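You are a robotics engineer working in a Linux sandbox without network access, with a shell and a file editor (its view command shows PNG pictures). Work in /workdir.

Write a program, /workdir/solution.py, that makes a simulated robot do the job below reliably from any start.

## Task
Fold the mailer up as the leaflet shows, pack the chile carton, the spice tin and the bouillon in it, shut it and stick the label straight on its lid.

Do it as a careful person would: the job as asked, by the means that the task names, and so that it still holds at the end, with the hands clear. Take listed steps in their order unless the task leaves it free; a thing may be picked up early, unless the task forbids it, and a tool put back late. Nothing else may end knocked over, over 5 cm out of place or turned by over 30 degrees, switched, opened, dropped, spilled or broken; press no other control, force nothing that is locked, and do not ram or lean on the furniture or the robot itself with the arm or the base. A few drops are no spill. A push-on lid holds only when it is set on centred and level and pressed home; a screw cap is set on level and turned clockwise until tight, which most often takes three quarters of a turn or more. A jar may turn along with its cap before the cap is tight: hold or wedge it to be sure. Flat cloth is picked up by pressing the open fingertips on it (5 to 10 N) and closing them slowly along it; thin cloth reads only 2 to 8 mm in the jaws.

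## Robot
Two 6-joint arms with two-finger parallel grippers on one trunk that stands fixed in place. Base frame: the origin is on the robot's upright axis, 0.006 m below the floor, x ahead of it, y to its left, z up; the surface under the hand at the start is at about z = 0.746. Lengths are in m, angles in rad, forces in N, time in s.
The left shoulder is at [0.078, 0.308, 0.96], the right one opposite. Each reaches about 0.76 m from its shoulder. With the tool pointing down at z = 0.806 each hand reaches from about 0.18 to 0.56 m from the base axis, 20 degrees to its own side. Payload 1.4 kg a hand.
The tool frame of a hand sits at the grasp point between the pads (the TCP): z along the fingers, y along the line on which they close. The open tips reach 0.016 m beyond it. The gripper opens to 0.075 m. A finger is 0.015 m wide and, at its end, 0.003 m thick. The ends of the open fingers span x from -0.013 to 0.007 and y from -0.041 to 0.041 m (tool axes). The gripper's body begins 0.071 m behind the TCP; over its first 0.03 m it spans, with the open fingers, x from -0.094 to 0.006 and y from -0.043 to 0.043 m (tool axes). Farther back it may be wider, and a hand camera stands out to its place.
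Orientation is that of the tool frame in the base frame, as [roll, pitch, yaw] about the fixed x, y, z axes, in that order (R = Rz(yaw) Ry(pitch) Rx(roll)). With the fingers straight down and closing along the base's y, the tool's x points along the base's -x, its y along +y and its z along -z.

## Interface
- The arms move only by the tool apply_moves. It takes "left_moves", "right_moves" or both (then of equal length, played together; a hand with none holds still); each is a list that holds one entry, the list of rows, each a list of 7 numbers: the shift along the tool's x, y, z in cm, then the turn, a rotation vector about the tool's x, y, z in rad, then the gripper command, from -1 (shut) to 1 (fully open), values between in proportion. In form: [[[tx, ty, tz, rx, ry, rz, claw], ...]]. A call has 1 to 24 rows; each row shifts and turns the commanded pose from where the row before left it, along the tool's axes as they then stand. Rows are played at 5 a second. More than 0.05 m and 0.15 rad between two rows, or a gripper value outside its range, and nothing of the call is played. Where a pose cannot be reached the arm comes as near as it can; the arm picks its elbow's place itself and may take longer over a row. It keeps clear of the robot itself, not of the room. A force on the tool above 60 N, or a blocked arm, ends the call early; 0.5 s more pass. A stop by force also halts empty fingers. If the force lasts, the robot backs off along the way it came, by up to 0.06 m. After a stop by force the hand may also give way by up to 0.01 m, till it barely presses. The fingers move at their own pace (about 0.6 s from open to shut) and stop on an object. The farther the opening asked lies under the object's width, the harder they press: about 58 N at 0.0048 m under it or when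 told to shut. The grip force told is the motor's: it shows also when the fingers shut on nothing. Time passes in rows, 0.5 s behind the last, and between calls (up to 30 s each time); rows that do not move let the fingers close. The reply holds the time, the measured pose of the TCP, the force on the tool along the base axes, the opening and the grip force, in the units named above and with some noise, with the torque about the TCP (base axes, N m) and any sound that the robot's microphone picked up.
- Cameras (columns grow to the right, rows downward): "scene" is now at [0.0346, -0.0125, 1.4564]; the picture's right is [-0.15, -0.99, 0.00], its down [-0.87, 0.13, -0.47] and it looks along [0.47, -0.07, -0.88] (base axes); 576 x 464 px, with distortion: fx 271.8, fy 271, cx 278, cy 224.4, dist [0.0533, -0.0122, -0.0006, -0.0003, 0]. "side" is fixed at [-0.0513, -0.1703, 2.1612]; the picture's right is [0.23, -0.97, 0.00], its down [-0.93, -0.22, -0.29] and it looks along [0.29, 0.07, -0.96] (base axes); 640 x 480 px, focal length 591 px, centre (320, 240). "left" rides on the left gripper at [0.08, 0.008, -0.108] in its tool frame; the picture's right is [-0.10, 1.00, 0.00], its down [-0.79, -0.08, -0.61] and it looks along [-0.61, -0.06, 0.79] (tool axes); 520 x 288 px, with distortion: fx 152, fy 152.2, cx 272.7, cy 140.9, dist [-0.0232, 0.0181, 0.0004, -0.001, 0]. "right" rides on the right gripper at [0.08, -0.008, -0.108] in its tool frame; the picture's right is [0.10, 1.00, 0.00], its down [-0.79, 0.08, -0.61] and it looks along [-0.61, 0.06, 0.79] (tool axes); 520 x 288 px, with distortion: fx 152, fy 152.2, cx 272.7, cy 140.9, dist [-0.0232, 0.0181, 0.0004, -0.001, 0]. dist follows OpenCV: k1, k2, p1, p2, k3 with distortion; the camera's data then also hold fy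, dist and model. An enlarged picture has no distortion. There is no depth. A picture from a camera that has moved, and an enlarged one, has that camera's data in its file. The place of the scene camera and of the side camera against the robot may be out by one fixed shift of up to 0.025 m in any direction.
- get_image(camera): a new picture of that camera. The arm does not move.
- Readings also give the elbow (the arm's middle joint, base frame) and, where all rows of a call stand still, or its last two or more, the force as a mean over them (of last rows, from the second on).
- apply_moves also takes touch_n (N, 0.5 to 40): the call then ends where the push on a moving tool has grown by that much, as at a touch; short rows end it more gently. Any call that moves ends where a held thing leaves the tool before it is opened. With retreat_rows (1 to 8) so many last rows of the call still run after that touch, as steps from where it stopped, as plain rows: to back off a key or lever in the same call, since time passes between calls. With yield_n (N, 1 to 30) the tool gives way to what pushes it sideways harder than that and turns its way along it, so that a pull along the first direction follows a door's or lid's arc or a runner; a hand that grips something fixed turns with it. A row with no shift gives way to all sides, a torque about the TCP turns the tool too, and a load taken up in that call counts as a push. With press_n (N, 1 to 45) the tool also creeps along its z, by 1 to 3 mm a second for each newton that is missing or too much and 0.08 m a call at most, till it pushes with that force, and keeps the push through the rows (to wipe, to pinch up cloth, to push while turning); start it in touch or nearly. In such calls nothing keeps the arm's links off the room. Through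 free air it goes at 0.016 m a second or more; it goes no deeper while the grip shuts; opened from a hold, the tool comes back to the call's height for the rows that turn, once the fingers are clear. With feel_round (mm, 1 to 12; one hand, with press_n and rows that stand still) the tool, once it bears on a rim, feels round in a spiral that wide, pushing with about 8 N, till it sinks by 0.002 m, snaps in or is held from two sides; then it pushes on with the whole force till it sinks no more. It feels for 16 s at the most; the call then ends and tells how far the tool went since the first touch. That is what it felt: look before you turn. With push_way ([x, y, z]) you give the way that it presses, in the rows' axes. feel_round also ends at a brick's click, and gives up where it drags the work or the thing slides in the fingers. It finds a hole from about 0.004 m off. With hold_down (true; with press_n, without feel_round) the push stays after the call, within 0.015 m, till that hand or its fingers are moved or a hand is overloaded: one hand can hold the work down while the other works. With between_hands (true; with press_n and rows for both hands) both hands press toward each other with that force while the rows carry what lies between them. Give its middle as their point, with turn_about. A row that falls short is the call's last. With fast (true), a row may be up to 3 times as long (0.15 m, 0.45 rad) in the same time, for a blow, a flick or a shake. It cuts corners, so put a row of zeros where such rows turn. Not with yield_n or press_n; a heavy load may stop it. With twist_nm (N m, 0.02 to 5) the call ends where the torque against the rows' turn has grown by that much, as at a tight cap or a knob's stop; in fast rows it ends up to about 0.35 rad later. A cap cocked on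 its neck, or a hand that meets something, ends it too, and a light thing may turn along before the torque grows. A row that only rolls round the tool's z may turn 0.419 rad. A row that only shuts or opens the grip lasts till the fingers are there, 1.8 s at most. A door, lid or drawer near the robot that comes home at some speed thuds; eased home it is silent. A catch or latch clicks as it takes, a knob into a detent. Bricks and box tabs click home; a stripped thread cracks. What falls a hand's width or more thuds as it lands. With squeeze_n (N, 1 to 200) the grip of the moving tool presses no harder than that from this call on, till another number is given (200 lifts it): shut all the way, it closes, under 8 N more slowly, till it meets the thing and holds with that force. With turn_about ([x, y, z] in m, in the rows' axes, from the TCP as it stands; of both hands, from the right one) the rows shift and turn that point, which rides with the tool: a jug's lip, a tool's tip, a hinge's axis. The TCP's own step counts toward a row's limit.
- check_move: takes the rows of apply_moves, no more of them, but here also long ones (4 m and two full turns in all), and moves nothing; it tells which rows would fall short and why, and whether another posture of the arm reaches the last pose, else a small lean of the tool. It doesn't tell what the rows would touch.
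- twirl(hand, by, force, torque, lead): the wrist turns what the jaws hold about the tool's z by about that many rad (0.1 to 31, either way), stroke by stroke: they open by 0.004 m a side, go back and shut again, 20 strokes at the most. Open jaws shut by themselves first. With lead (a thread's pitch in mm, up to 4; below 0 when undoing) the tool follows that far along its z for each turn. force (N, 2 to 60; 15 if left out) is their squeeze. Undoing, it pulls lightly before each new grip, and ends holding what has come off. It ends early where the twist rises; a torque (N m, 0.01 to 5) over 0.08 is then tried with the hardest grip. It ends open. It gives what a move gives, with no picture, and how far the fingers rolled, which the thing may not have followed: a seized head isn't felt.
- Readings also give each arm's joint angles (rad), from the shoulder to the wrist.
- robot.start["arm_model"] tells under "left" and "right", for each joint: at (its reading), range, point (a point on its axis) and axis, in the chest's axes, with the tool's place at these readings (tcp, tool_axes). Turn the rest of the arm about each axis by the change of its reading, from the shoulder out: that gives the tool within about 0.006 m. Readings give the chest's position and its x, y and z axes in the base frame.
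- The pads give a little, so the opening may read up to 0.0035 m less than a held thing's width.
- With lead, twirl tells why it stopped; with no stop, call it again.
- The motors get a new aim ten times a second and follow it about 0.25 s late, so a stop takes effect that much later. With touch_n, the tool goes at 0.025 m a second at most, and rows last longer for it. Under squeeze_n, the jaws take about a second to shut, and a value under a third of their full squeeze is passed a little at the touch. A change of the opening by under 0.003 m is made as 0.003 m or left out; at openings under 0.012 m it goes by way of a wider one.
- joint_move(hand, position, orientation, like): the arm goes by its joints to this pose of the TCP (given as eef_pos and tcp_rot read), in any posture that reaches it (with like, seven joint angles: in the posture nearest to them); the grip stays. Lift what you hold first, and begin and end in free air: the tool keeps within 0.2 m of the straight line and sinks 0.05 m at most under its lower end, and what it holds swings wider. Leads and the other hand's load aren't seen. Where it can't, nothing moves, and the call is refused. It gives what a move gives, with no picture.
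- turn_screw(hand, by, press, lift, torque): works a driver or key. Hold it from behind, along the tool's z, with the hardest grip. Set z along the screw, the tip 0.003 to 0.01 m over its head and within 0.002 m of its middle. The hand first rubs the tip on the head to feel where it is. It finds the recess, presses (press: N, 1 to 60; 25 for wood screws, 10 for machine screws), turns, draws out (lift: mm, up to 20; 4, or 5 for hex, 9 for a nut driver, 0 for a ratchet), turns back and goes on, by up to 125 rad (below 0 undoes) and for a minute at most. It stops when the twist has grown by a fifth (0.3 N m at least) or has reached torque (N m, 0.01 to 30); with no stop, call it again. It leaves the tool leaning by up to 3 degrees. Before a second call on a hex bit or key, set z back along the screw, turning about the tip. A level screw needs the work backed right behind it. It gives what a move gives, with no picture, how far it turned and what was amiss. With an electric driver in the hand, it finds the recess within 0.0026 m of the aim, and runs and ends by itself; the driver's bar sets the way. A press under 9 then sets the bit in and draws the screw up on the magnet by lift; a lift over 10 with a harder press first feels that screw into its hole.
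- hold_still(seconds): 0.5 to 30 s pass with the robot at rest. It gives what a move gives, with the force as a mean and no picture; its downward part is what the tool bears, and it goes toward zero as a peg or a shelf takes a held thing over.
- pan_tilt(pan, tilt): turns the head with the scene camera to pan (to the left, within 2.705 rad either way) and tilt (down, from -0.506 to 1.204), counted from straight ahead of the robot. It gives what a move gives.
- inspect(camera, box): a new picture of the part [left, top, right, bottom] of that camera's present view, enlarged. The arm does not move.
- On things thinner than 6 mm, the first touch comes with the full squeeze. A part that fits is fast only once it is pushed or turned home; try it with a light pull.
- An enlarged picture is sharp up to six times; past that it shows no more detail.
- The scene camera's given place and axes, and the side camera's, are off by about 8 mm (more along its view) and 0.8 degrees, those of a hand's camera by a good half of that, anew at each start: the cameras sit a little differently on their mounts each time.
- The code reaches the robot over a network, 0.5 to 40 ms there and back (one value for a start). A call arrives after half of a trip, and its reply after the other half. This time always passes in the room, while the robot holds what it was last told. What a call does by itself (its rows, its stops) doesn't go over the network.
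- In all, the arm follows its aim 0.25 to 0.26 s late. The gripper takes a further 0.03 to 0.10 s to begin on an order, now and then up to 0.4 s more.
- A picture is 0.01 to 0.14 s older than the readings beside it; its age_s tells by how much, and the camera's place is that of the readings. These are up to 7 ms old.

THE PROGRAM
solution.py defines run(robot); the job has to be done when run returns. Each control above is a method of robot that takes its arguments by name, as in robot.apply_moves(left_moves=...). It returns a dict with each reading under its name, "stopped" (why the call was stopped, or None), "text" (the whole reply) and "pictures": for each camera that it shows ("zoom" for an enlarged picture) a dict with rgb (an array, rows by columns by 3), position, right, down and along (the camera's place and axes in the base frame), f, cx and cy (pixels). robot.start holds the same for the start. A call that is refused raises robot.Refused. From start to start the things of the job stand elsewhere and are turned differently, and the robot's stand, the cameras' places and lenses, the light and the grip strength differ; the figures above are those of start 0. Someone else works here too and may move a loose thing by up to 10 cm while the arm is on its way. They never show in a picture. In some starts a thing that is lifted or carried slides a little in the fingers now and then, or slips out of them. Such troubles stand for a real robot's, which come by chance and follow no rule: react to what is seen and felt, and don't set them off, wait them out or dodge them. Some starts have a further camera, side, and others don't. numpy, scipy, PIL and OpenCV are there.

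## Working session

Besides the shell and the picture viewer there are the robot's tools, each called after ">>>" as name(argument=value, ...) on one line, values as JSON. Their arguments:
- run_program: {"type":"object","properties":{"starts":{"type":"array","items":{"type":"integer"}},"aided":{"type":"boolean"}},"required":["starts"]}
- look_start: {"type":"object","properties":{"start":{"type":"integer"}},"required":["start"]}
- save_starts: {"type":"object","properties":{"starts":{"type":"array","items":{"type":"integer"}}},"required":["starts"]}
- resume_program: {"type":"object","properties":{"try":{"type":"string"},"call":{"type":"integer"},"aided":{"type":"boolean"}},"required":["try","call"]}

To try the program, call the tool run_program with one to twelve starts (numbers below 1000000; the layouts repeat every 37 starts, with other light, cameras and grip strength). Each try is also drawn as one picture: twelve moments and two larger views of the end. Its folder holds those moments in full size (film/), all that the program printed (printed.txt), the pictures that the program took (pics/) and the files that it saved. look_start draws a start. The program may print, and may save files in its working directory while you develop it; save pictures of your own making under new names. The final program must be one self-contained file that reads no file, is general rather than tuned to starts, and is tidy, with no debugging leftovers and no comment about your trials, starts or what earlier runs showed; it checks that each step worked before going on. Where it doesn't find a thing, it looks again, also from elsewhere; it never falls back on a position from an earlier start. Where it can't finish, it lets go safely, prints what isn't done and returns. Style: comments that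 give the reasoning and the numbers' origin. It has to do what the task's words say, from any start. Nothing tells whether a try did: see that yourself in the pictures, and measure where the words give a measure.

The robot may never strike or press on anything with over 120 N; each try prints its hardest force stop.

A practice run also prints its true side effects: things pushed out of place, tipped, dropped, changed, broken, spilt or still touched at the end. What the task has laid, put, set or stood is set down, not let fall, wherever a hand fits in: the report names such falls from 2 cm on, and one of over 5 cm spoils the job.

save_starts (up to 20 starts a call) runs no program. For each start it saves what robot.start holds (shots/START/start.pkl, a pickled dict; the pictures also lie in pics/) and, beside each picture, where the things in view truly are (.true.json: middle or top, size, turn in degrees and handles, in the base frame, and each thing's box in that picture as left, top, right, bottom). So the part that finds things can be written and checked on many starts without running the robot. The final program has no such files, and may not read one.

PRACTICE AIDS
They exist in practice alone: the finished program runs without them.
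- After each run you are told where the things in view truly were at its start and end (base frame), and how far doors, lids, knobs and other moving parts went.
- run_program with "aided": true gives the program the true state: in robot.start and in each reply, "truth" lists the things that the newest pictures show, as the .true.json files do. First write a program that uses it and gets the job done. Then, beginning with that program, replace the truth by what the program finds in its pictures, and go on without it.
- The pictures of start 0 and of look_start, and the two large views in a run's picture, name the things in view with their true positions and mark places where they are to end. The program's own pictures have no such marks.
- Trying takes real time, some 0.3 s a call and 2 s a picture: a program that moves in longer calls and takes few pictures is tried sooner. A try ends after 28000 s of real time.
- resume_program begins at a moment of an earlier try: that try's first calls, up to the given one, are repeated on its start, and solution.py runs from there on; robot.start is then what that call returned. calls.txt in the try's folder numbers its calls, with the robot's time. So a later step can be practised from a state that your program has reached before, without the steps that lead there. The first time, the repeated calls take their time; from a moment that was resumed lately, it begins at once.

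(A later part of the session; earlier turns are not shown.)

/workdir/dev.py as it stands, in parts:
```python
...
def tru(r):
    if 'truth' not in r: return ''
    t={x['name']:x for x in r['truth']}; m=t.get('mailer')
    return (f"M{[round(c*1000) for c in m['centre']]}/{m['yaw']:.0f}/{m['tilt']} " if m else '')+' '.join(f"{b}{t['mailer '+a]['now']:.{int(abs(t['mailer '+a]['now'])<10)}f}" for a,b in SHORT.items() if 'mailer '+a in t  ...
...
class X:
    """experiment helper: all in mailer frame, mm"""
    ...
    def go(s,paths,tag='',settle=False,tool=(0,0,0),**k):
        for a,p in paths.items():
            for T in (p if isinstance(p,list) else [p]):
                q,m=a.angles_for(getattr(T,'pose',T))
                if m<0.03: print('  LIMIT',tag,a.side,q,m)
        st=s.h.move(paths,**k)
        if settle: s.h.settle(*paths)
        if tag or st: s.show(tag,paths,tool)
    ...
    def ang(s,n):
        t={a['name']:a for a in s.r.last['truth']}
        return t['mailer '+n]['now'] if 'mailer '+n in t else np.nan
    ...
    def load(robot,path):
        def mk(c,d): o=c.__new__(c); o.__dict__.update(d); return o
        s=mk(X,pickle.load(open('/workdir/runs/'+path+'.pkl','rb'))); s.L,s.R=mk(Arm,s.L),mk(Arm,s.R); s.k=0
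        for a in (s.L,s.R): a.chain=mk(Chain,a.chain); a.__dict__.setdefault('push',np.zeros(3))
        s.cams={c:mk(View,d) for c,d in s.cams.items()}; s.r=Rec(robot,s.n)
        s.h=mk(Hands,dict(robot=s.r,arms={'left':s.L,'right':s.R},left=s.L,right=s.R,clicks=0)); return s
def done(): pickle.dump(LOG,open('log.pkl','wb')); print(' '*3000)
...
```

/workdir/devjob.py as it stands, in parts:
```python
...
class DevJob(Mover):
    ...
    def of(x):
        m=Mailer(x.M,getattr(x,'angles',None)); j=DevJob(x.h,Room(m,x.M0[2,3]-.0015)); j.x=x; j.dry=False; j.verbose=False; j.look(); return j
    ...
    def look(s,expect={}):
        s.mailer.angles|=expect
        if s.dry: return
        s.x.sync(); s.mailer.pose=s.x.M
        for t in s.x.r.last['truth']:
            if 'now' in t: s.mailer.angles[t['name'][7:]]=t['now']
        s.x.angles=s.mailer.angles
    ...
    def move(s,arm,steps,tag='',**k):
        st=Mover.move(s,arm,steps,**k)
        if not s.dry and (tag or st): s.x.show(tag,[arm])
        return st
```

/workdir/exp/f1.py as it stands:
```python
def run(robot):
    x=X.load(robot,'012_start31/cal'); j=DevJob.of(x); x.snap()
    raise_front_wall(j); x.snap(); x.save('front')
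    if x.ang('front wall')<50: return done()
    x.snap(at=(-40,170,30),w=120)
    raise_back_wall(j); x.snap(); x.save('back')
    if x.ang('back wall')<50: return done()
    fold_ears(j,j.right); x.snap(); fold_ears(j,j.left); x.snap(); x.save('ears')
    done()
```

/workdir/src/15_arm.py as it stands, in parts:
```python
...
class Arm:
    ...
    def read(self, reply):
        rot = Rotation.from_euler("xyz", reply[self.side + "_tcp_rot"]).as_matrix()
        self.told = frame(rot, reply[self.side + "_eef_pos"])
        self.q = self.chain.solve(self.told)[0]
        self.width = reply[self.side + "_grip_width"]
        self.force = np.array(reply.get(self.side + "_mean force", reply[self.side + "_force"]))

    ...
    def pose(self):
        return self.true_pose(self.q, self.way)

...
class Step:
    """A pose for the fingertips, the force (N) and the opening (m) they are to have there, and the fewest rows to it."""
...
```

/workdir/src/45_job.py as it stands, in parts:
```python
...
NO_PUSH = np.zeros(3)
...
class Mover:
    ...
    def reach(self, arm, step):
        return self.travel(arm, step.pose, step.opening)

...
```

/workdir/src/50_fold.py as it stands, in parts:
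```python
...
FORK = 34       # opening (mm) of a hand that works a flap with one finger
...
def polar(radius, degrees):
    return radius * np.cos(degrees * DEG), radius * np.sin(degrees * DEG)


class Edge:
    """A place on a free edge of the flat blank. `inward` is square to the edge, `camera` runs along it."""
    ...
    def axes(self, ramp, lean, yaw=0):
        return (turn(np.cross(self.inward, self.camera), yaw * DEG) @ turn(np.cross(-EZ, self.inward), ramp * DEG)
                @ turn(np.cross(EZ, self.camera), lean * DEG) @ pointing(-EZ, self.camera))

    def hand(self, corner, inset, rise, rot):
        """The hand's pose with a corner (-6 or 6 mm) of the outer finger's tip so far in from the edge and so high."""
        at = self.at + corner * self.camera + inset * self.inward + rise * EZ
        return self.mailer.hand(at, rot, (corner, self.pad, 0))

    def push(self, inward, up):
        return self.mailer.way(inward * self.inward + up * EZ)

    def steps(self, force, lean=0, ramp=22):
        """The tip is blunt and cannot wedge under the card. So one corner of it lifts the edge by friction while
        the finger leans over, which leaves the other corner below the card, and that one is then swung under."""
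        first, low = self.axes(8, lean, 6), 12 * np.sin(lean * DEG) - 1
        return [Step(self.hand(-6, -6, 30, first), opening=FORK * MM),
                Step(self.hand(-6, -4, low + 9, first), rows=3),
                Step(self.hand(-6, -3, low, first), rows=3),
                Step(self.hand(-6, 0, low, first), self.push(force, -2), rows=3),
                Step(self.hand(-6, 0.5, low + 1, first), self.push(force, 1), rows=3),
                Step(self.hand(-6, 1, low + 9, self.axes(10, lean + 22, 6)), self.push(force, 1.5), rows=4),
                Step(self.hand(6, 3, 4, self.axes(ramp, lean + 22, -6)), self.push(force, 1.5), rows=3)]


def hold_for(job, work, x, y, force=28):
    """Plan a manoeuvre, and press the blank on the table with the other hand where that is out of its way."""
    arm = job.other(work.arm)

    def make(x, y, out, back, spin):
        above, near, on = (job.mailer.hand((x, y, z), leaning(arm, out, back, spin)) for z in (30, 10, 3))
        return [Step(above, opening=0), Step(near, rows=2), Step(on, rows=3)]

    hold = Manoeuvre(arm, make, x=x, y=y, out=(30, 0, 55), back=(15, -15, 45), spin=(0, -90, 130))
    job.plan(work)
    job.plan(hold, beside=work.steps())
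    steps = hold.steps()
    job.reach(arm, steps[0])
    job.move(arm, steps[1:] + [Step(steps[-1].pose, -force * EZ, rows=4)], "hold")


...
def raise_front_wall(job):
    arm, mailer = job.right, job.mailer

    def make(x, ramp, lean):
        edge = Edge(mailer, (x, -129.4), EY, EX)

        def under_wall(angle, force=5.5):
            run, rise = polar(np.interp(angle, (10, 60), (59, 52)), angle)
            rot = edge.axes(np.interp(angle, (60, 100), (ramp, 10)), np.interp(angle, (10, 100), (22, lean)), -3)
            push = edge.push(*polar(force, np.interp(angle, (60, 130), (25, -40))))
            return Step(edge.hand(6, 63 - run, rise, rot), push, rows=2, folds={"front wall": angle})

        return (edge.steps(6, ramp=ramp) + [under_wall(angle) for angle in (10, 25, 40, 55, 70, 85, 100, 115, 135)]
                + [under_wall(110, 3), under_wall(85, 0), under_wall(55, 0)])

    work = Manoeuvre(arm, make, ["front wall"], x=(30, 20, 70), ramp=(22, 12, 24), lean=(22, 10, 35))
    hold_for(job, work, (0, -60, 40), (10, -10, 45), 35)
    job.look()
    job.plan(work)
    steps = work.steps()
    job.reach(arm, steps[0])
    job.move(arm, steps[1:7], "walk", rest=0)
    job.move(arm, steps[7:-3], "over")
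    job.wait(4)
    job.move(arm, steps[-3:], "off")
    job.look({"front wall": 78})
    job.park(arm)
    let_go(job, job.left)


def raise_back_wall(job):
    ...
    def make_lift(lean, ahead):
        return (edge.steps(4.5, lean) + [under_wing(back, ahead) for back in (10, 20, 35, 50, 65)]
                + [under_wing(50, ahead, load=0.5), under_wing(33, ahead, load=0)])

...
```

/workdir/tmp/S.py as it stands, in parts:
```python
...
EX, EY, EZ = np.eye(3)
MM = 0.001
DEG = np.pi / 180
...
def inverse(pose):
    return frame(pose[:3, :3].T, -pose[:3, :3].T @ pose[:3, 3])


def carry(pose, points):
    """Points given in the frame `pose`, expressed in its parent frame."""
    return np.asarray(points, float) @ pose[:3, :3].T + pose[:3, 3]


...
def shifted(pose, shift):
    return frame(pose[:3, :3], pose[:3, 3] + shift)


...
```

>>> resume_program(try="022_start31", call=78, aided=true)

```text
start 31: the program ran to its end; ended at 152 s after 23 calls; force stops 0; side effects: kit box is still touched; picture: runs/023_start31/film.png
truly, at the start (base frame, m): mailer middle [0.431, -0.006, 0.738], turned -78.0 degrees; chile carton middle [0.421, 0.431, 0.745], turned -58.0 degrees; mailer inside top [0.435, -0.005, 0.739], turned -78.0 degrees; spice tin middle [0.374, 0.313, 0.745], turned -20.0 degrees; bouillon middle [0.228, -0.37, 0.744], turned -90.0 degrees; label middle [0.389, -0.405, 0.811], turned -94.0 degrees; mailer right front ear middle [0.362, -0.152, 0.738], turned to -0.0 degrees (shut 90.0, open 0.0); mailer right outer wall middle [0.458, -0.138, 0.738], turned to 0.0 degrees (shut 90.0, open 0.0); mailer right wall top middle [0.465, -0.172, 0.738], turned to 0.0 degrees (shut 90.0, open 0.0); mailer right inner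 wall middle [0.472, -0.206, 0.738], turned to 0.0 degrees (shut 90.0, open 0.0); mailer front wall middle [0.335, -0.025, 0.738], turned to 0.0 degrees (shut 90.0, open 0.0); mailer left front ear middle [0.31, 0.102, 0.738], turned to -0.0 degrees (shut 90.0, open 0.0); mailer left wall top middle [0.397, 0.161, 0.738], turned to 0.0 degrees (shut 90.0, open 0.0); mailer left inner wall middle [0.39, 0.194, 0.738], turned to 0.0 degrees (shut 90.0, open 0.0); mailer left outer wall middle [0.404, 0.126, 0.738], turned to 0.0 degrees (shut 90.0, open 0.0); mailer right back ear middle [0.552, -0.114, 0.738], turned to 0.0 degrees (shut 90.0, open 0.0)
truly, at the end (base frame, m): mailer middle [0.431, -0.006, 0.738], turned -78.0 degrees; chile carton middle [0.421, 0.431, 0.745], turned -58.0 degrees; mailer inside top [0.435, -0.005, 0.739], turned -78.0 degrees; spice tin middle [0.374, 0.313, 0.745], turned -20.0 degrees; bouillon middle [0.228, -0.37, 0.744], turned -90.0 degrees; label middle [0.389, -0.405, 0.811], turned -94.0 degrees; mailer front wall middle [0.335, -0.025, 0.738], turned to 0.0 degrees (shut 90.0, open 0.0); mailer back wall middle [0.527, 0.014, 0.738], turned to 0.0 degrees (shut 90.0, open 0.0); mailer left outer wall middle [0.404, 0.127, 0.738], turned to 0.0 degrees (shut 90.0, open 0.0); mailer right front ear middle [0.362, -0.152, 0.738], turned to 0.0 degrees (shut 90.0, open 0.0); mailer left back ear middle [0.5, 0.141, 0.738], turned to 0.0 degrees (shut 90.0, open 0.0); mailer left wall top middle [0.397, 0.161, 0.738], turned to -0.0 degrees (shut 90.0, open 0.0); mailer left front ear middle [0.31, 0.102, 0.738], turned to 0.0 degrees (shut 90.0, open 0.0); mailer right outer wall middle [0.458, -0.138, 0.738], turned to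 0.0 degrees (shut 90.0, open 0.0); mailer left inner wall middle [0.39, 0.194, 0.738], turned to -0.0 degrees (shut 90.0, open 0.0); mailer right back ear middle [0.552, -0.114, 0.738], turned to 0.0 degrees (shut 90.0, open 0.0)
truly, parts that move: mailer right front ear turns from 90 (shut) to 0 (open) degrees: -0 at the start, -0 to -0 on the way, 0 at the end; mailer right outer wall turns from 90 (shut) to 0 (open) degrees: 0 at the start, 0 to 0 on the way, 0 at the end; mailer right wall top turns from 90 (shut) to 0 (open) degrees: 0 at the start, 0 to 0 on the way, -0 at the end; mailer right inner wall turns from 90 (shut) to 0 (open) degrees: 0 at the start, 0 to 0 on the way, 0 at the end; mailer front wall turns from 90 (shut) to 0 (open) degrees: 0 at the start, 0 to 6 on the way, 0 at the end; mailer left front ear turns from 90 (shut) to 0 (open) degrees: -0 at the start, -0 to -0 on the way, 0 at the end; mailer left wall top turns from 90 (shut) to 0 (open) degrees: 0 at the start, 0 to 0 on the way, -0 at the end; mailer left inner wall turns from 90 (shut) to 0 (open) degrees: 0 at the start, 0 to 0 on the way, -0 at the end
```

```bash
cd /workdir && W=170 ./last | head -60
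```

```text
runs/023_start31
81 z2 l0 r[ 24 -129 2] e[-3.8 2.7 -1.9] F[-1 -6 -3] M[431, -6, 738]/-78/0 
84 z4 l0 r[ 24 -129 4] e[-3.9 2.7 -3. ] F[-1 -6 -3] M[431, -6, 738]/-78/0 F0.8
86 z4 l7 r[ 24 -129 4] e[-3.7 2.4 -1.2] F[-3 -4 -1] M[431, -6, 738]/-78/0 F2.4
88 z5 l14 r[ 24 -129 5] e[-3.6 2.9 -1.2] F[-2 -3 -2] M[431, -6, 738]/-78/0 F2.9
90 z6 l21 r[ 24 -129 6] e[-3. 3. -0.9] F[-2 -3 -2] M[431, -6, 738]/-78/0 F3.8
92 ramp18 r[ 24 -129 -1] e[-3.5 1.9 1.3] F[ 1 -8 6] M[431, -6, 738]/-78/0 
93 a4 r[ 24 -129 3] e[-3.8 1.9 -3.1] F[ 1 -5 -2] M[431, -6, 738]/-78/0 
94 a10 r[ 24 -128 10] e[-3.7 1.7 -3.1] F[ 0 -6 -4] M[431, -6, 738]/-78/0 F6.0
95 a20 r[ 24 -126 20] e[-8.4 20.7 7.8] F[ 0 0 -1] M[431, -6, 738]/-78/0 
96 ramp26 r[ 24 -129 -1] e[-0.9 1.1 1.9] F[ 1 -9 6] M[431, -6, 738]/-78/0 
97 a4 r[ 24 -129 3] e[-1.3 1.3 -2.7] F[ 1 -6 -3] M[431, -6, 738]/-78/0 
98 a10 r[ 24 -128 10] e[-1.2 1.1 -2.9] F[ 0 -6 -4] M[431, -6, 738]/-78/0 F5.6
99 a20 r[ 24 -126 20] e[-20. 43.2 30.7] F[ 1 1 -2] M[431, -6, 738]/-78/0 
100 ramp34 r[ 24 -129 -1] e[ 2.2 -8.6 1.5] F[ 1 -15 14] M[431, -6, 738]/-78/0 
101 a4 r[ 24 -129 3] e[-14.1 27.6 16.6] F[ 0 0 -2] M[431, -6, 738]/-78/0 
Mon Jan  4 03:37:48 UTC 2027
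```

View /workdir/tmp/a.png

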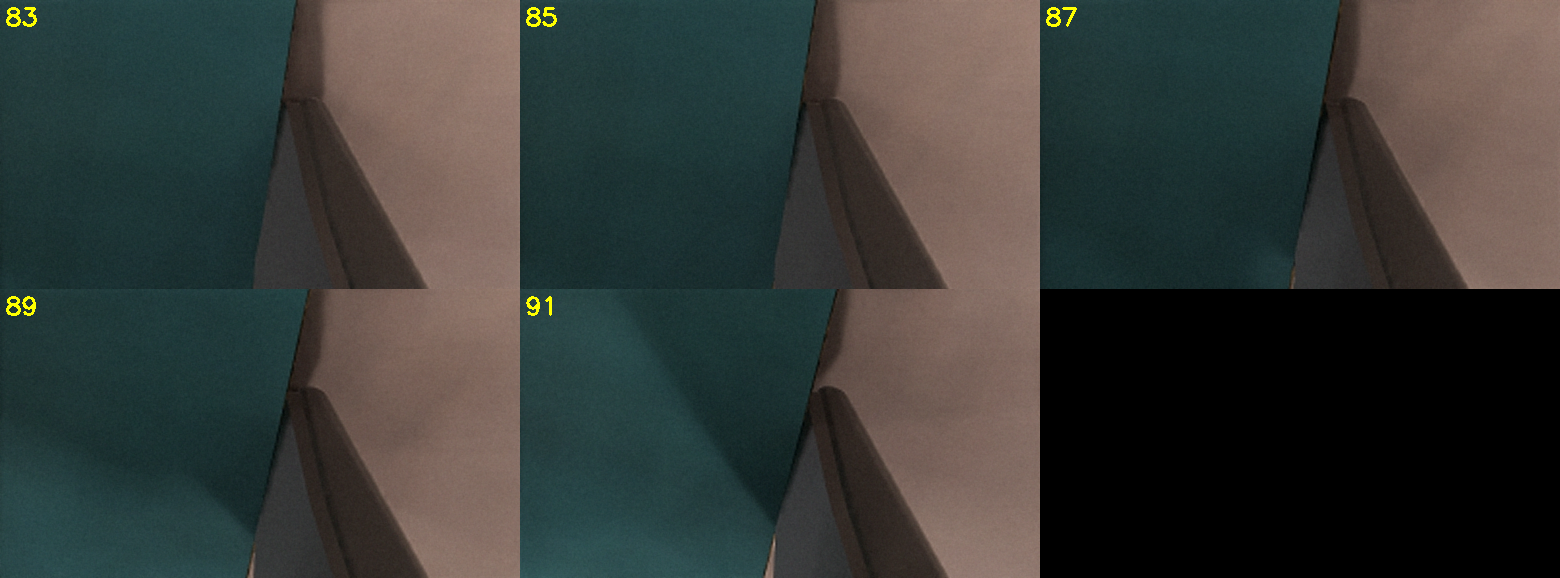

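```bash
cd /workdir && python3 - <<'E'
s=open('src/50_fold.py').read()
a=s.index('    def steps(self, force'); b=s.index('def hold_for')
s=s[:a]+'''    def steps(self, force, lean=0, ramp=22):
        """The tip is blunt and cannot wedge under the card. So one corner of it lifts the edge by friction while
        the finger leans over, which leaves the other corner below the card, and that one is then swung under."""
        def rolled(inset, rise, ramp, more, yaw):
            return self.hand(-6, inset, rise + 12 * np.sin((lean + more) * DEG), self.axes(ramp, lean + more, yaw))

        return [Step(rolled(-6, 30, 12, 0, 4), opening=FORK * MM),
                Step(rolled(-3, 8, 12, 0, 4), rows=3),
                Step(rolled(-2.5, -2, 12, 0, 4), rows=3),
                Step(rolled(0, -2, 12, 0, 4), self.push(force, -1), rows=3),
                Step(rolled(0, -0.5, 12, 0, 4), self.push(force, 0.8), rows=3),
                Step(rolled(0, 0.5, 12, 13, 4), rows=5),
                Step(rolled(0, 0.5, ramp, 24, -4), rows=5)]


def get_under(job, arm, steps):
    """Play an Edge's steps; those after the landing go by the height at which the table was felt."""
    job.reach(arm, steps[0])
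    job.move(arm, steps[1:4], "land")
    felt = np.clip(arm.pose[2, 3] - arm.goal[2, 3] - 0.5 * MM, -2 * MM, 3 * MM)
    job.move(arm, [Step(shifted(step.pose, felt * EZ), step.push, rows=step.rows) for step in steps[4:7]], "walk", rest=0)


'''+s[b:]
s=s.replace('''    job.reach(arm, steps[0])
    job.move(arm, steps[1:7], "walk", rest=0)
''','''    get_under(job, arm, steps)
''').replace("edge.steps(6, ramp=ramp)","edge.steps(8, ramp=ramp)").replace("edge.steps(4.5, lean)","edge.steps(6, lean)")
open('src/50_fold.py','w').write(s)
E
cat > exp/f3.py <<'E'
def run(robot):
    x=X.load(robot,'022_start31/held'); j=DevJob.of(x); R=x.R
    for X0,N in ((30,8),(60,8),(45,6),(75,10),(25,4.5)):
        e=Edge(j.mailer,(X0,-129.4),EY,EX); print('==',X0,N)
        get_under(j,R,e.steps(N))
        for a in (10,25):
            r,z=polar(59,a); x.go({R:Step(e.hand(6,63-r,z,e.axes(22,24,-4)),e.push(max(N*.8,5),.17*a),rows=3)},f'a{a}',rest=0)
            if np.linalg.norm(R.pose[:3,3]-R.goal[:3,3])>.02: break
        else: x.go({R:Step(e.hand(6,-5,3,e.axes(22,24,-4)),NO_PUSH,rows=4)},rest=0)
        rot=e.axes(12,0,0)
        x.go({R:[Step(e.hand(6,-5,25,rot),NO_PUSH,rows=3),e.hand(6,10,25,rot),Step(e.hand(6,10,0,rot),rows=3),Step(e.hand(6,10,0,rot),rows=2),e.hand(6,10,25,rot)]},'flat'); j.look()
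    done()
E
./mk exp/f3.py
```

```text
(no output)
```

>>> resume_program(try="022_start31", call=78, aided=true)

```text
start 31: the program ran to its end; ended at 190 s after 31 calls; force stops 0; side effects: kit box is still touched; kit box front is still touched; picture: runs/024_start31/film.png
truly, at the start (base frame, m): mailer middle [0.431, -0.006, 0.738], turned -78.0 degrees; chile carton middle [0.421, 0.431, 0.745], turned -58.0 degrees; mailer inside top [0.435, -0.005, 0.739], turned -78.0 degrees; spice tin middle [0.374, 0.313, 0.745], turned -20.0 degrees; bouillon middle [0.228, -0.37, 0.744], turned -90.0 degrees; label middle [0.389, -0.405, 0.811], turned -94.0 degrees; mailer right front ear middle [0.362, -0.152, 0.738], turned to -0.0 degrees (shut 90.0, open 0.0); mailer right outer wall middle [0.458, -0.138, 0.738], turned to 0.0 degrees (shut 90.0, open 0.0); mailer right wall top middle [0.465, -0.172, 0.738], turned to 0.0 degrees (shut 90.0, open 0.0); mailer right inner wall middle [0.472, -0.206, 0.738], turned to 0.0 degrees (shut 90.0, open 0.0); mailer front wall middle [0.335, -0.025, 0.738], turned to 0.0 degrees (shut 90.0, open 0.0); mailer left front ear middle [0.31, 0.102, 0.738], turned to -0.0 degrees (shut 90.0, open 0.0); mailer left wall top middle [0.397, 0.161, 0.738], turned to 0.0 degrees (shut 90.0, open 0.0); mailer left inner wall middle [0.39, 0.194, 0.738], turned to 0.0 degrees (shut 90.0, open 0.0); mailer left outer wall middle [0.404, 0.126, 0.738], turned to 0.0 degrees (shut 90.0, open 0.0); mailer right back ear middle [0.552, -0.114, 0.738], turned to 0.0 degrees (shut 90.0, open 0.0)
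truly, at the end (base frame, m): mailer middle [0.431, -0.006, 0.738], turned -78.0 degrees; chile carton middle [0.421, 0.431, 0.745], turned -58.0 degrees; mailer inside top [0.435, -0.005, 0.739], turned -78.0 degrees; spice tin middle [0.374, 0.313, 0.745], turned -20.0 degrees; bouillon middle [0.228, -0.37, 0.744], turned -90.0 degrees; label middle [0.389, -0.405, 0.811], turned -94.0 degrees; mailer front wall middle [0.339, -0.024, 0.752], turned to 26.9 degrees (shut 90.0, open 0.0); mailer back wall middle [0.527, 0.014, 0.738], turned to 0.0 degrees (shut 90.0, open 0.0); mailer right front ear middle [0.366, -0.151, 0.752], turned to 0.0 degrees (shut 90.0, open 0.0); mailer left outer wall middle [0.404, 0.127, 0.738], turned to 0.0 degrees (shut 90.0, open 0.0); mailer left back ear middle [0.5, 0.141, 0.738], turned to 0.0 degrees (shut 90.0, open 0.0); mailer left front ear middle [0.314, 0.103, 0.752], turned to 0.0 degrees (shut 90.0, open 0.0); mailer left wall top middle [0.397, 0.161, 0.738], turned to -0.0 degrees (shut 90.0, open 0.0); mailer right outer wall middle [0.458, -0.138, 0.738], turned to 0.0 degrees (shut 90.0, open 0.0); mailer left inner wall middle [0.39, 0.194, 0.738], turned to -0.0 degrees (shut 90.0, open 0.0); mailer right back ear middle [0.552, -0.113, 0.738], turned to 0.0 degrees (shut 90.0, open 0.0)
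truly, parts that move: mailer right front ear turns from 90 (shut) to 0 (open) degrees: -0 at the start, -0 to -0 on the way, 0 at the end; mailer right outer wall turns from 90 (shut) to 0 (open) degrees: 0 at the start, 0 to 0 on the way, 0 at the end; mailer right wall top turns from 90 (shut) to 0 (open) degrees: 0 at the start, 0 to 0 on the way, -0 at the end; mailer right inner wall turns from 90 (shut) to 0 (open) degrees: 0 at the start, 0 to 0 on the way, -0 at the end; mailer front wall turns from 90 (shut) to 0 (open) degrees: 0 at the start, 0 to 57.3 on the way, 26.9 at the end; mailer left front ear turns from 90 (shut) to 0 (open) degrees: -0 at the start, -0 to -0 on the way, 0 at the end; mailer left wall top turns from 90 (shut) to 0 (open) degrees: 0 at the start, 0 to 0 on the way, -0 at the end; mailer left inner wall turns from 90 (shut) to 0 (open) degrees: 0 at the start, 0 to 0 on the way, -0 at the end
```

```bash
cd /workdir && W=170 ./last | head -60
```

```text
runs/024_start31
== 30 8
80 land r[ 31 -113 2] e[-1.9 3.1 2.2] F[ 1 -10 4] M[431, -6, 738]/-78/0 
81 walk r[ 28 -112 11] e[-0.3 1.5 -1.1] F[ 0 -5 -2] M[431, -6, 738]/-78/0 F3.2
82 a10 r[ 30 -110 19] e[-1.6 -0.5 -3.7] F[ 0 -7 -4] M[431, -6, 738]/-78/0 F8.0
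83 a25 r[ 30 -105 34] e[-2. -1.1 -2.8] F[ 1 -7 -5] M[431, -6, 738]/-78/0 F22
85 flat r[ 30 -103 28] e[-3.7 0.5 -2.4] F[ 0 0 -1] M[431, -6, 738]/-78/0 F4.5
== 60 8
87 land r[ 61 -113 2] e[-2. 3.8 2.4] F[ 0 -11 5] M[431, -6, 738]/-78/0 F4.3
88 walk r[ 58 -112 11] e[-2.8 5. 2.4] F[-1 -6 -1] M[431, -6, 738]/-78/0 F12
89 a10 r[ 60 -110 19] e[-4.2 3.9 0.3] F[ 0 -7 -4] M[431, -6, 738]/-78/0 F18
90 a25 r[ 60 -105 34] e[-4. 9.3 7.3] F[ 1 -7 -2] M[431, -6, 738]/-78/0 F39
92 flat r[ 60 -103 28] e[-3.9 -1.2 -2. ] F[ 0 0 -1] M[431, -6, 738]/-78/0 F8.6
== 45 6
94 land r[ 46 -113 2] e[-1.1 4.2 2.2] F[ 0 -9 4] M[431, -6, 738]/-78/0 F8.2
95 walk r[ 43 -112 11] e[-4.2 7.5 4.7] F[-1 -3 -1] M[431, -6, 738]/-78/0 F19
96 a10 r[ 44 -110 19] e[-5.9 8. 4.3] F[ 0 -7 -2] M[431, -6, 738]/-78/0 F26
97 a25 r[ 44 -105 34] e[-5.8 16.2 9.3] F[ 0 -4 -4] M[431, -6, 738]/-78/0 F47
99 flat r[ 45 -103 28] e[-4.7 -0.2 -1.4] F[ 0 0 -1] M[431, -6, 738]/-78/0 F10
== 75 10
101 land r[ 76 -113 2] e[-3.4 6.2 2.3] F[ 0 -13 5] M[431, -6, 738]/-78/0 F9.0
102 walk r[ 73 -112 11] e[-5.6 35.9 20.7] F[-1 -3 -2] M[431, -6, 738]/-78/0 F51
103 a10 r[ 74 -110 19] e[-7.2 38.4 19.2] F[-1 -1 -7] M[431, -6, 738]/-78/0 F57
104 flat r[ 75 -103 28] e[-2.2 -1.6 -3.3] F[ 0 0 -2] M[431, -6, 738]/-78/0 F28
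== 25 4.5
106 land r[ 26 -113 2] e[-2.5 6.3 3.7] F[ 1 -6 3] M[431, -6, 738]/-78/0 F14
107 walk r[ 23 -112 12] e[-6.3 16. 10.1] F[-3 -1 0] M[431, -6, 738]/-78/0 F32
108 a10 r[ 24 -110 19] e[-8. 20.7 12.8] F[-1 -4 -1] M[431, -6, 738]/-78/0 F42
109 flat r[ 25 -103 28] e[ 0.6 -1.4 -4.6] F[ 0 0 -2] M[431, -6, 738]/-78/0 F27
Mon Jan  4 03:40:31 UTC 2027
```

```bash
cd /workdir
sed -i "s/x.ang('front wall')<50/not x.ang('front wall')>50/; s/x.ang('back wall')<50/not j.mailer.angles['back wall']>50/" exp/f1.py; ./mk exp/f1.py
```

```text
(no output)
```

>>> resume_program(try="012_start31", call=76, aided=true)

```text
start 31: the program ran to its end; ended at 155 s after 13 calls; force stops 0; side effects: none; picture: runs/025_start31/film.png
truly, at the start (base frame, m): mailer middle [0.431, -0.006, 0.738], turned -78.0 degrees; chile carton middle [0.421, 0.431, 0.745], turned -58.0 degrees; mailer inside top [0.435, -0.005, 0.739], turned -78.0 degrees; spice tin middle [0.374, 0.313, 0.745], turned -20.0 degrees; bouillon middle [0.228, -0.37, 0.744], turned -90.0 degrees; label middle [0.389, -0.405, 0.811], turned -94.0 degrees; mailer right front ear middle [0.362, -0.152, 0.738], turned to -0.0 degrees (shut 90.0, open 0.0); mailer right outer wall middle [0.458, -0.138, 0.738], turned to 0.0 degrees (shut 90.0, open 0.0); mailer right wall top middle [0.465, -0.172, 0.738], turned to 0.0 degrees (shut 90.0, open 0.0); mailer right inner wall middle [0.472, -0.206, 0.738], turned to 0.0 degrees (shut 90.0, open 0.0); mailer front wall middle [0.335, -0.025, 0.738], turned to 0.0 degrees (shut 90.0, open 0.0); mailer left front ear middle [0.31, 0.102, 0.738], turned to -0.0 degrees (shut 90.0, open 0.0); mailer left wall top middle [0.397, 0.161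, 0.738], turned to 0.0 degrees (shut 90.0, open 0.0); mailer left inner wall middle [0.39, 0.194, 0.738], turned to 0.0 degrees (shut 90.0, open 0.0); mailer left outer wall middle [0.404, 0.126, 0.738], turned to 0.0 degrees (shut 90.0, open 0.0); mailer right back ear middle [0.552, -0.114, 0.738], turned to 0.0 degrees (shut 90.0, open 0.0)
truly, at the end (base frame, m): mailer middle [0.431, -0.006, 0.738], turned -78.0 degrees; chile carton middle [0.421, 0.431, 0.745], turned -58.0 degrees; mailer inside top [0.435, -0.005, 0.739], turned -78.0 degrees; spice tin middle [0.374, 0.313, 0.745], turned -20.0 degrees; bouillon middle [0.228, -0.37, 0.744], turned -90.0 degrees; label middle [0.389, -0.405, 0.811], turned -94.0 degrees; label feeder middle [0.422, -0.408, 0.774], turned -94.0 degrees; mailer left inner wall middle [0.39, 0.194, 0.738], turned to -0.0 degrees (shut 90.0, open 0.0); mailer left wall top middle [0.397, 0.161, 0.738], turned to -0.0 degrees (shut 90.0, open 0.0); mailer right front ear middle [0.362, -0.152, 0.738], turned to -0.0 degrees (shut 90.0, open 0.0); mailer left outer wall middle [0.404, 0.126, 0.738], turned to 0.0 degrees (shut 90.0, open 0.0); mailer right inner wall middle [0.472, -0.206, 0.738], turned to -0.0 degrees (shut 90.0, open 0.0); mailer left front ear middle [0.31, 0.102, 0.738], turned to -0.0 degrees (shut 90.0, open 0.0); mailer right wall top middle [0.465, -0.172, 0.738], turned to -0.0 degrees (shut 90.0, open 0.0); mailer left back ear middle [0.5, 0.141, 0.738], turned to 0.0 degrees (shut 90.0, open 0.0); mailer right outer wall middle [0.458, -0.138, 0.738], turned to 0.0 degrees (shut 90.0, open 0.0)
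truly, parts that move: mailer right front ear turns from 90 (shut) to 0 (open) degrees: -0 at the start, -0 to -0 on the way, -0 at the end; mailer right outer wall turns from 90 (shut) to 0 (open) degrees: 0 at the start, 0 to 0 on the way, 0 at the end; mailer right wall top turns from 90 (shut) to 0 (open) degrees: 0 at the start, 0 to 0 on the way, -0 at the end; mailer right inner wall turns from 90 (shut) to 0 (open) degrees: 0 at the start, 0 to 0 on the way, -0 at the end; mailer front wall turns from 90 (shut) to 0 (open) degrees: 0 at the start, 0 to 0.3 on the way, 0.3 at the end; mailer left front ear turns from 90 (shut) to 0 (open) degrees: -0 at the start, -0 to -0 on the way, -0 at the end; mailer left wall top turns from 90 (shut) to 0 (open) degrees: 0 at the start, 0 to 0 on the way, -0 at the end; mailer left inner wall turns from 90 (shut) to 0 (open) degrees: 0 at the start, 0 to 0 on the way, -0 at the end
```

```bash
cd /workdir && W=170 ./last | head -60
```

```text
runs/025_start31
79 hold l[-20 10 3] e[ -9.5 -9. -16.7] F[ 3 2 30] M[431, -6, 738]/-78/0 
81 land r[ 52 -113 2] e[-2.5 3.2 2.3] F[ 1 -11 3] M[431, -6, 738]/-78/0 
82 walk r[ 50 -112 11] e[-11.1 64.2 43. ] F[-1 2 -1] M[431, -6, 738]/-78/0 
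83 over r[ 51 -14 42] e[ 0.9 26.7 1.6] F[ 0 -3 0] M[431, -6, 738]/-78/0 
85 off r[ 51 -82 52] e[ 1.9 -0.1 -2.6] F[ 0 2 -1] M[431, -6, 738]/-78/0 
CHECKPOINT front 89
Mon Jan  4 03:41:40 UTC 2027
```

View /workdir/tmp/a.png

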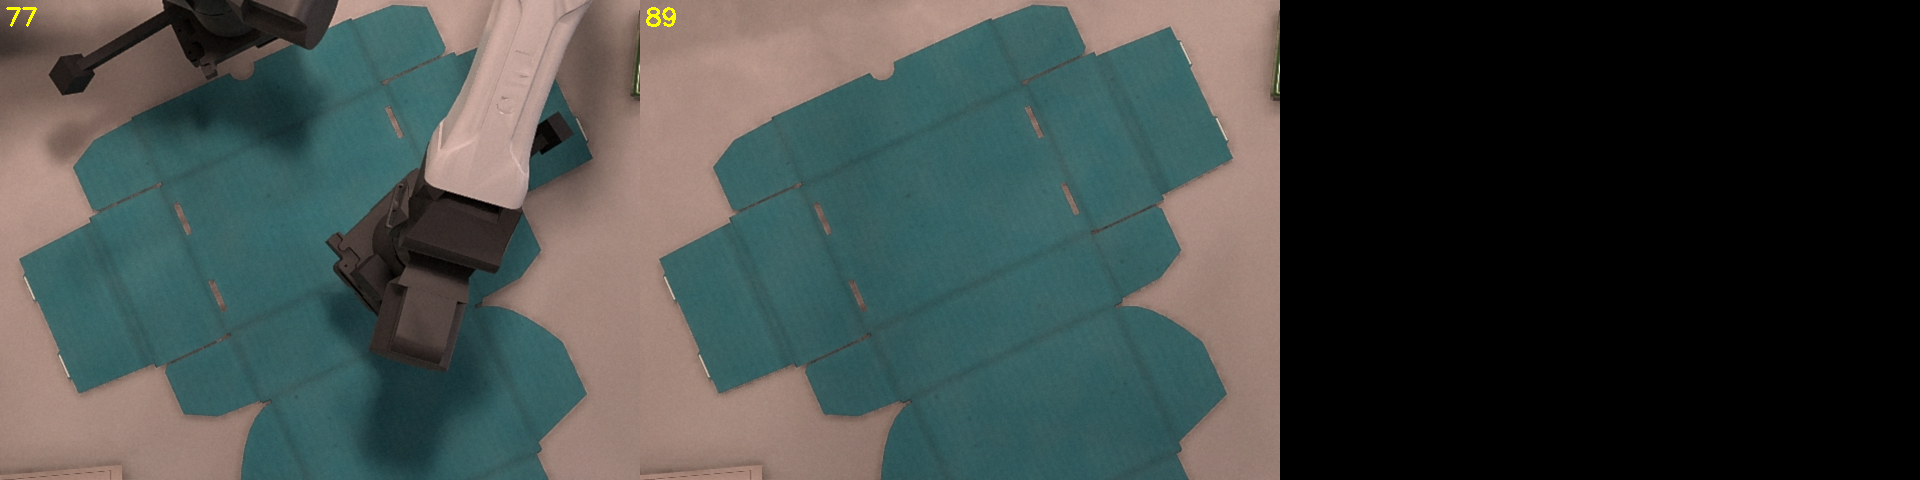

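```bash
cd /workdir && cat > exp/f3.py <<'E'
def run(robot):
    x=X.load(robot,'022_start31/held'); j=DevJob.of(x); R=x.R
    V1=[(0,12,0,4),(1,12,6,4),(1,12,13,4),(1,15,17,1),(1,19,21,-2),(1,22,24,-4),(5,22,24,-4)]
    V2=[(0,12,0,4),(0,12,9,6),(0,12,18,8),(0,12,27,10),(0,14,27,3),(0,22,27,-4),(4,22,27,-4)]
    for X0,N,V in ((52,8,V1),(52,8,V2),(52,5,V2),(125,5,V2),(30,5,V1),(70,8,V2),(125,8,V2),(30,6.5,V2)):
        e=Edge(j.mailer,(X0,-129.4),EY,EX) if X0<100 else Edge(j.mailer,(X0,-125.7),(-.068,1,0),(1,.068,0)); A=np.array((-6,e.pad,0))*MM
        st=e.steps(N); j.reach(R,st[0]); j.move(R,st[1:4]); pos=lambda:carry(inverse(x.M)@R.pose,A)/MM; p0=pos(); o=[]
        for rise,ramp,lean,yaw in V:
            j.move(R,[Step(e.hand(-6,0,p0[2]+.5+rise+12*np.sin(lean*DEG),e.axes(ramp,lean,yaw)),e.push(N,.8),rows=2)],rest=0)
            p=pos()-p0
            if p[1]>12: o.append('SLIP'); break
            h=(63*x.ang('front wall') if X0<100 else 59*x.ang('front wall')+(X0-106)*x.ang('right front ear'))*DEG
            o.append(f'[x{p[0]:.1f} y{p[1]:.1f} z{p[2]:.1f} h{h:.1f}]')
        print(X0,N,V is V2,*o)
        x.go({R:[Step(e.hand(6,-12,6,e.axes(22,24,0)),NO_PUSH,rows=1),Step(e.hand(6,-12,25,e.axes(12,0,0)))]},rest=0); j.look(); print('   ',tru(x.r.last))
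    done()
E
./mk exp/f3.py
```

```text
(no output)
```

>>> resume_program(try="022_start31", call=78, aided=true)

```text
start 31: the program ran to its end; ended at 225 s after 80 calls; force stops 0; side effects: kit box is still touched; picture: runs/026_start31/film.png
truly, at the start (base frame, m): mailer middle [0.431, -0.006, 0.738], turned -78.0 degrees; chile carton middle [0.421, 0.431, 0.745], turned -58.0 degrees; mailer inside top [0.435, -0.005, 0.739], turned -78.0 degrees; spice tin middle [0.374, 0.313, 0.745], turned -20.0 degrees; bouillon middle [0.228, -0.37, 0.744], turned -90.0 degrees; label middle [0.389, -0.405, 0.811], turned -94.0 degrees; mailer right front ear middle [0.362, -0.152, 0.738], turned to -0.0 degrees (shut 90.0, open 0.0); mailer right outer wall middle [0.458, -0.138, 0.738], turned to 0.0 degrees (shut 90.0, open 0.0); mailer right wall top middle [0.465, -0.172, 0.738], turned to 0.0 degrees (shut 90.0, open 0.0); mailer right inner wall middle [0.472, -0.206, 0.738], turned to 0.0 degrees (shut 90.0, open 0.0); mailer front wall middle [0.335, -0.025, 0.738], turned to 0.0 degrees (shut 90.0, open 0.0); mailer left front ear middle [0.31, 0.102, 0.738], turned to -0.0 degrees (shut 90.0, open 0.0); mailer left wall top middle [0.397, 0.161, 0.738], turned to 0.0 degrees (shut 90.0, open 0.0); mailer left inner wall middle [0.39, 0.194, 0.738], turned to 0.0 degrees (shut 90.0, open 0.0); mailer left outer wall middle [0.404, 0.126, 0.738], turned to 0.0 degrees (shut 90.0, open 0.0); mailer right back ear middle [0.552, -0.114, 0.738], turned to 0.0 degrees (shut 90.0, open 0.0)
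truly, at the end (base frame, m): mailer middle [0.431, -0.005, 0.738], turned -78.0 degrees; chile carton middle [0.421, 0.431, 0.745], turned -58.0 degrees; mailer inside top [0.435, -0.005, 0.739], turned -78.0 degrees; spice tin middle [0.374, 0.313, 0.745], turned -20.0 degrees; bouillon middle [0.228, -0.37, 0.744], turned -90.0 degrees; label middle [0.389, -0.405, 0.811], turned -94.0 degrees; mailer front wall middle [0.336, -0.025, 0.738], turned to 0.4 degrees (shut 90.0, open 0.0); mailer back wall middle [0.528, 0.014, 0.738], turned to 0.0 degrees (shut 90.0, open 0.0); mailer left outer wall middle [0.404, 0.127, 0.738], turned to 0.0 degrees (shut 90.0, open 0.0); mailer right front ear middle [0.363, -0.152, 0.738], turned to -0.0 degrees (shut 90.0, open 0.0); mailer left back ear middle [0.5, 0.141, 0.738], turned to 0.0 degrees (shut 90.0, open 0.0); mailer left wall top middle [0.397, 0.161, 0.738], turned to -0.0 degrees (shut 90.0, open 0.0); mailer left front ear middle [0.31, 0.102, 0.738], turned to -0.0 degrees (shut 90.0, open 0.0); mailer right outer wall middle [0.459, -0.138, 0.738], turned to 0.0 degrees (shut 90.0, open 0.0); mailer left inner wall middle [0.39, 0.195, 0.738], turned to -0.0 degrees (shut 90.0, open 0.0); mailer right back ear middle [0.552, -0.113, 0.738], turned to 0.0 degrees (shut 90.0, open 0.0)
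truly, parts that move: mailer right front ear turns from 90 (shut) to 0 (open) degrees: -0 at the start, -0 to 7.4 on the way, -0 at the end; mailer right outer wall turns from 90 (shut) to 0 (open) degrees: 0 at the start, 0 to 0 on the way, 0 at the end; mailer right wall top turns from 90 (shut) to 0 (open) degrees: 0 at the start, 0 to 0 on the way, -0 at the end; mailer right inner wall turns from 90 (shut) to 0 (open) degrees: 0 at the start, 0 to 0 on the way, -0 at the end; mailer front wall turns from 90 (shut) to 0 (open) degrees: 0 at the start, 0 to 6.9 on the way, 0.4 at the end; mailer left front ear turns from 90 (shut) to 0 (open) degrees: -0 at the start, -0 to -0 on the way, -0 at the end; mailer left wall top turns from 90 (shut) to 0 (open) degrees: 0 at the start, 0 to 0 on the way, -0 at the end; mailer left inner wall turns from 90 (shut) to 0 (open) degrees: 0 at the start, 0 to 0 on the way, -0 at the end
```

```bash
cd /workdir && W=200 ./last | head -60
```

```text
runs/026_start31
52 8 False [x0.4 y-0.0 z0.1 h0.0] [x0.7 y-0.0 z2.5 h2.3] [x0.8 y0.2 z4.4 h3.6] [x0.9 y-0.0 z4.5 h3.5] [x0.9 y-0.8 z5.2 h3.6] [x1.1 y-1.3 z5.6 h3.5] [x1.2 y-1.0 z8.3 h6.2]
 M[431, -6, 738]/-78/0 
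52 8 True [x0.1 y0.1 z-0.3 h0.0] [x0.7 y0.1 z1.8 h1.8] [x1.0 y0.4 z3.6 h3.3] [x0.0 y0.8 z5.6 h1.5] [x-3.0 y0.7 z6.3 h1.1] [x-1.6 y-1.7 z6.1 h1.2] [x-1.9 y-1.1 z8.7 h3.6]
 M[431, -6, 738]/-78/0 
52 5 True [x0.2 y0.0 z-0.2 h0.4] [x0.7 y-0.0 z1.5 h2.1] [x0.9 y0.1 z3.4 h3.6] [x2.1 y0.5 z5.8 h1.4] [x-1.7 y0.1 z6.2 h1.0] [x-0.2 y-1.9 z5.6 h0.7] [x-0.4 y-1.7 z7.3 h2.4]
 M[431, -6, 738]/-78/0 F1.0
125 5 True [x-1.6 y5.3 z0.1 h1.0] [x-0.8 y5.3 z1.9 h3.0] [x-0.6 y5.3 z3.6 h5.0] [x-0.5 y5.5 z5.1 h6.9] [x-0.8 y6.2 z6.0 h7.4] [x-1.2 y5.7 z5.7 h7.3] [x-1.0 y6.1 z7.7 h9.3]
 M[431, -6, 738]/-78/0 F0.8
30 5 False [x0.1 y0.0 z-0.5 h0.9] [x0.6 y0.2 z1.1 h2.0] [x0.4 y0.3 z2.5 h3.6] [x0.4 y0.2 z3.4 h4.5] [x0.6 y-0.6 z4.3 h4.5] [x0.7 y-1.1 z4.9 h4.5] [x0.4 y-0.8 z7.0 h6.7]
 M[431, -6, 738]/-78/0 
70 8 True [x0.1 y0.1 z-0.2 h0.4] [x0.6 y0.3 z1.7 h2.2] [x0.9 y0.7 z3.8 h3.8] [x1.1 y0.9 z5.3 h5.5] [x1.4 y1.4 z5.6 h5.6] [x2.3 y0.3 z5.7 h5.7] [x2.2 y0.8 z7.8 h7.6]
 M[431, -5, 738]/-78/0 
125 8 True [x-0.1 y-0.0 z-0.3 h0.1] [x0.6 y0.3 z1.5 h2.0] [x0.9 y0.5 z3.5 h3.8] [x1.0 y0.9 z5.4 h5.4] [x0.8 y1.2 z5.9 h5.7] [x0.7 y0.4 z5.5 h5.7] [x0.6 y0.8 z8.1 h7.9]
 M[431, -5, 738]/-78/0 
30 6.5 True [x0.1 y0.1 z-0.1 h0.7] [x0.7 y0.1 z1.7 h2.5] [x0.6 y0.4 z3.5 h4.5] [x0.8 y0.8 z5.2 h6.5] [x0.6 y1.1 z5.4 h6.6] [x1.6 y0.6 z5.7 h6.7] [x1.4 y0.9 z5.9 h6.8]
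 M[431, -5, 738]/-78/0 
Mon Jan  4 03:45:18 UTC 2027
```

```bash
cd /workdir && python3 - <<'E'
s=open('src/50_fold.py').read()
s=s.replace('''                Step(rolled(0, 0.5, 12, 13, 4), rows=5),
                Step(rolled(0, 0.5, ramp, 24, -4), rows=5)]''','''                Step(rolled(0, -0.5, 12, 25, 9), rows=8),
                Step(rolled(0, -0.5, ramp, 25, -4), rows=5)]''').replace("arm.goal[2, 3] - 0.5 * MM","arm.goal[2, 3] - 1 * MM")
s=s.replace("x=(30, 20, 70), ramp","x=(72, 62, 85), ramp").replace("edge.steps(8, ramp","edge.steps(7, ramp").replace("np.interp(angle, (10, 100), (22, lean))","np.interp(angle, (10, 100), (25, lean))").replace("lean=(22, 10, 35)","lean=(25, 10, 35)")
open('src/50_fold.py','w').write(s)
E
./mk exp/f1.py
```

```text
(no output)
```

>>> resume_program(try="012_start31", call=76, aided=true)

```text
start 31: the program ran to its end; ended at 155 s after 13 calls; force stops 0; side effects: none; picture: runs/027_start31/film.png
truly, at the start (base frame, m): mailer middle [0.431, -0.006, 0.738], turned -78.0 degrees; chile carton middle [0.421, 0.431, 0.745], turned -58.0 degrees; mailer inside top [0.435, -0.005, 0.739], turned -78.0 degrees; spice tin middle [0.374, 0.313, 0.745], turned -20.0 degrees; bouillon middle [0.228, -0.37, 0.744], turned -90.0 degrees; label middle [0.389, -0.405, 0.811], turned -94.0 degrees; mailer right front ear middle [0.362, -0.152, 0.738], turned to -0.0 degrees (shut 90.0, open 0.0); mailer right outer wall middle [0.458, -0.138, 0.738], turned to 0.0 degrees (shut 90.0, open 0.0); mailer right wall top middle [0.465, -0.172, 0.738], turned to 0.0 degrees (shut 90.0, open 0.0); mailer right inner wall middle [0.472, -0.206, 0.738], turned to 0.0 degrees (shut 90.0, open 0.0);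 mailer front wall middle [0.335, -0.025, 0.738], turned to 0.0 degrees (shut 90.0, open 0.0); mailer left front ear middle [0.31, 0.102, 0.738], turned to -0.0 degrees (shut 90.0, open 0.0); mailer left wall top middle [0.397, 0.161, 0.738], turned to 0.0 degrees (shut 90.0, open 0.0); mailer left inner wall middle [0.39, 0.194, 0.738], turned to 0.0 degrees (shut 90.0, open 0.0); mailer left outer wall middle [0.404, 0.126, 0.738], turned to 0.0 degrees (shut 90.0, open 0.0); mailer right back ear middle [0.552, -0.114, 0.738], turned to 0.0 degrees (shut 90.0, open 0.0)
truly, at the end (base frame, m): mailer middle [0.441, -0.003, 0.738], turned -76.0 degrees; chile carton middle [0.421, 0.431, 0.745], turned -58.0 degrees; mailer inside top [0.444, -0.002, 0.739], turned -76.0 degrees; spice tin middle [0.374, 0.313, 0.745], turned -20.0 degrees; bouillon middle [0.228, -0.37, 0.744], turned -90.0 degrees; label middle [0.389, -0.405, 0.811], turned -94.0 degrees; label feeder middle [0.422, -0.408, 0.774], turned -94.0 degrees; mailer left inner wall middle [0.391, 0.195, 0.738], turned to 0.0 degrees (shut 90.0, open 0.0); mailer left wall top middle [0.399, 0.162, 0.738], turned to 0.0 degrees (shut 90.0, open 0.0); mailer right front ear middle [0.378, -0.153, 0.738], turned to 0.2 degrees (shut 90.0, open 0.0); mailer left outer wall middle [0.408, 0.128, 0.738], turned to 0.0 degrees (shut 90.0, open 0.0); mailer left front ear middle [0.315, 0.099, 0.738], turned to 0.0 degrees (shut 90.0, open 0.0); mailer right inner wall middle [0.49, -0.201, 0.738], turned to 0.0 degrees (shut 90.0, open 0.0); mailer left back ear middle [0.503, 0.146, 0.738], turned to 0.0 degrees (shut 90.0, open 0.0); mailer right wall top middle [0.482, -0.168, 0.738], turned to -0.0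 degrees (shut 90.0, open 0.0); mailer right outer wall middle [0.473, -0.134, 0.738], turned to 0.0 degrees (shut 90.0, open 0.0)
truly, parts that move: mailer right front ear turns from 90 (shut) to 0 (open) degrees: -0 at the start, -0 to 0.2 on the way, 0.2 at the end; mailer right outer wall turns from 90 (shut) to 0 (open) degrees: 0 at the start, 0 to 0 on the way, 0 at the end; mailer right wall top turns from 90 (shut) to 0 (open) degrees: 0 at the start, 0 to 0 on the way, -0 at the end; mailer right inner wall turns from 90 (shut) to 0 (open) degrees: 0 at the start, 0 to 0 on the way, 0 at the end; mailer front wall turns from 90 (shut) to 0 (open) degrees: 0 at the start, 0 to 0 on the way, 0 at the end; mailer left front ear turns from 90 (shut) to 0 (open) degrees: -0 at the start, -0 to -0 on the way, 0 at the end; mailer left wall top turns from 90 (shut) to 0 (open) degrees: 0 at the start, 0 to 0 on the way, 0 at the end; mailer left inner wall turns from 90 (shut) to 0 (open) degrees: 0 at the start, 0 to 0 on the way, 0 at the end
```

```bash
cd /workdir && W=170 ./last | head -60
```

```text
runs/027_start31
 !! 79 apply_moves stopped in row 15 (left hand): the arm was blocked (hand on something outside); the commanded pose is now the measured one
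79 hold l[-22 8 3] e[ 0.3 -1. -1.1] F[ 3 2 30] M[431, -6, 738]/-78/0 
81 land r[ 73 -113 2] e[-21. 43.2 15.4] F[ 1 -5 1] M[441, -3, 738]/-76/0 
82 walk r[ 70 -112 12] e[-9.3 59.5 42.3] F[ 0 2 -2] M[441, -3, 738]/-76/0 
83 over r[ 72 -14 42] e[ 0.3 28.8 5.8] F[ 0 -3 0] M[441, -3, 738]/-76/0 
85 off r[ 72 -82 52] e[-0.6 1. 2.3] F[ 0 2 -1] M[441, -3, 738]/-76/0 
CHECKPOINT front 89
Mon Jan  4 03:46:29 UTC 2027
```

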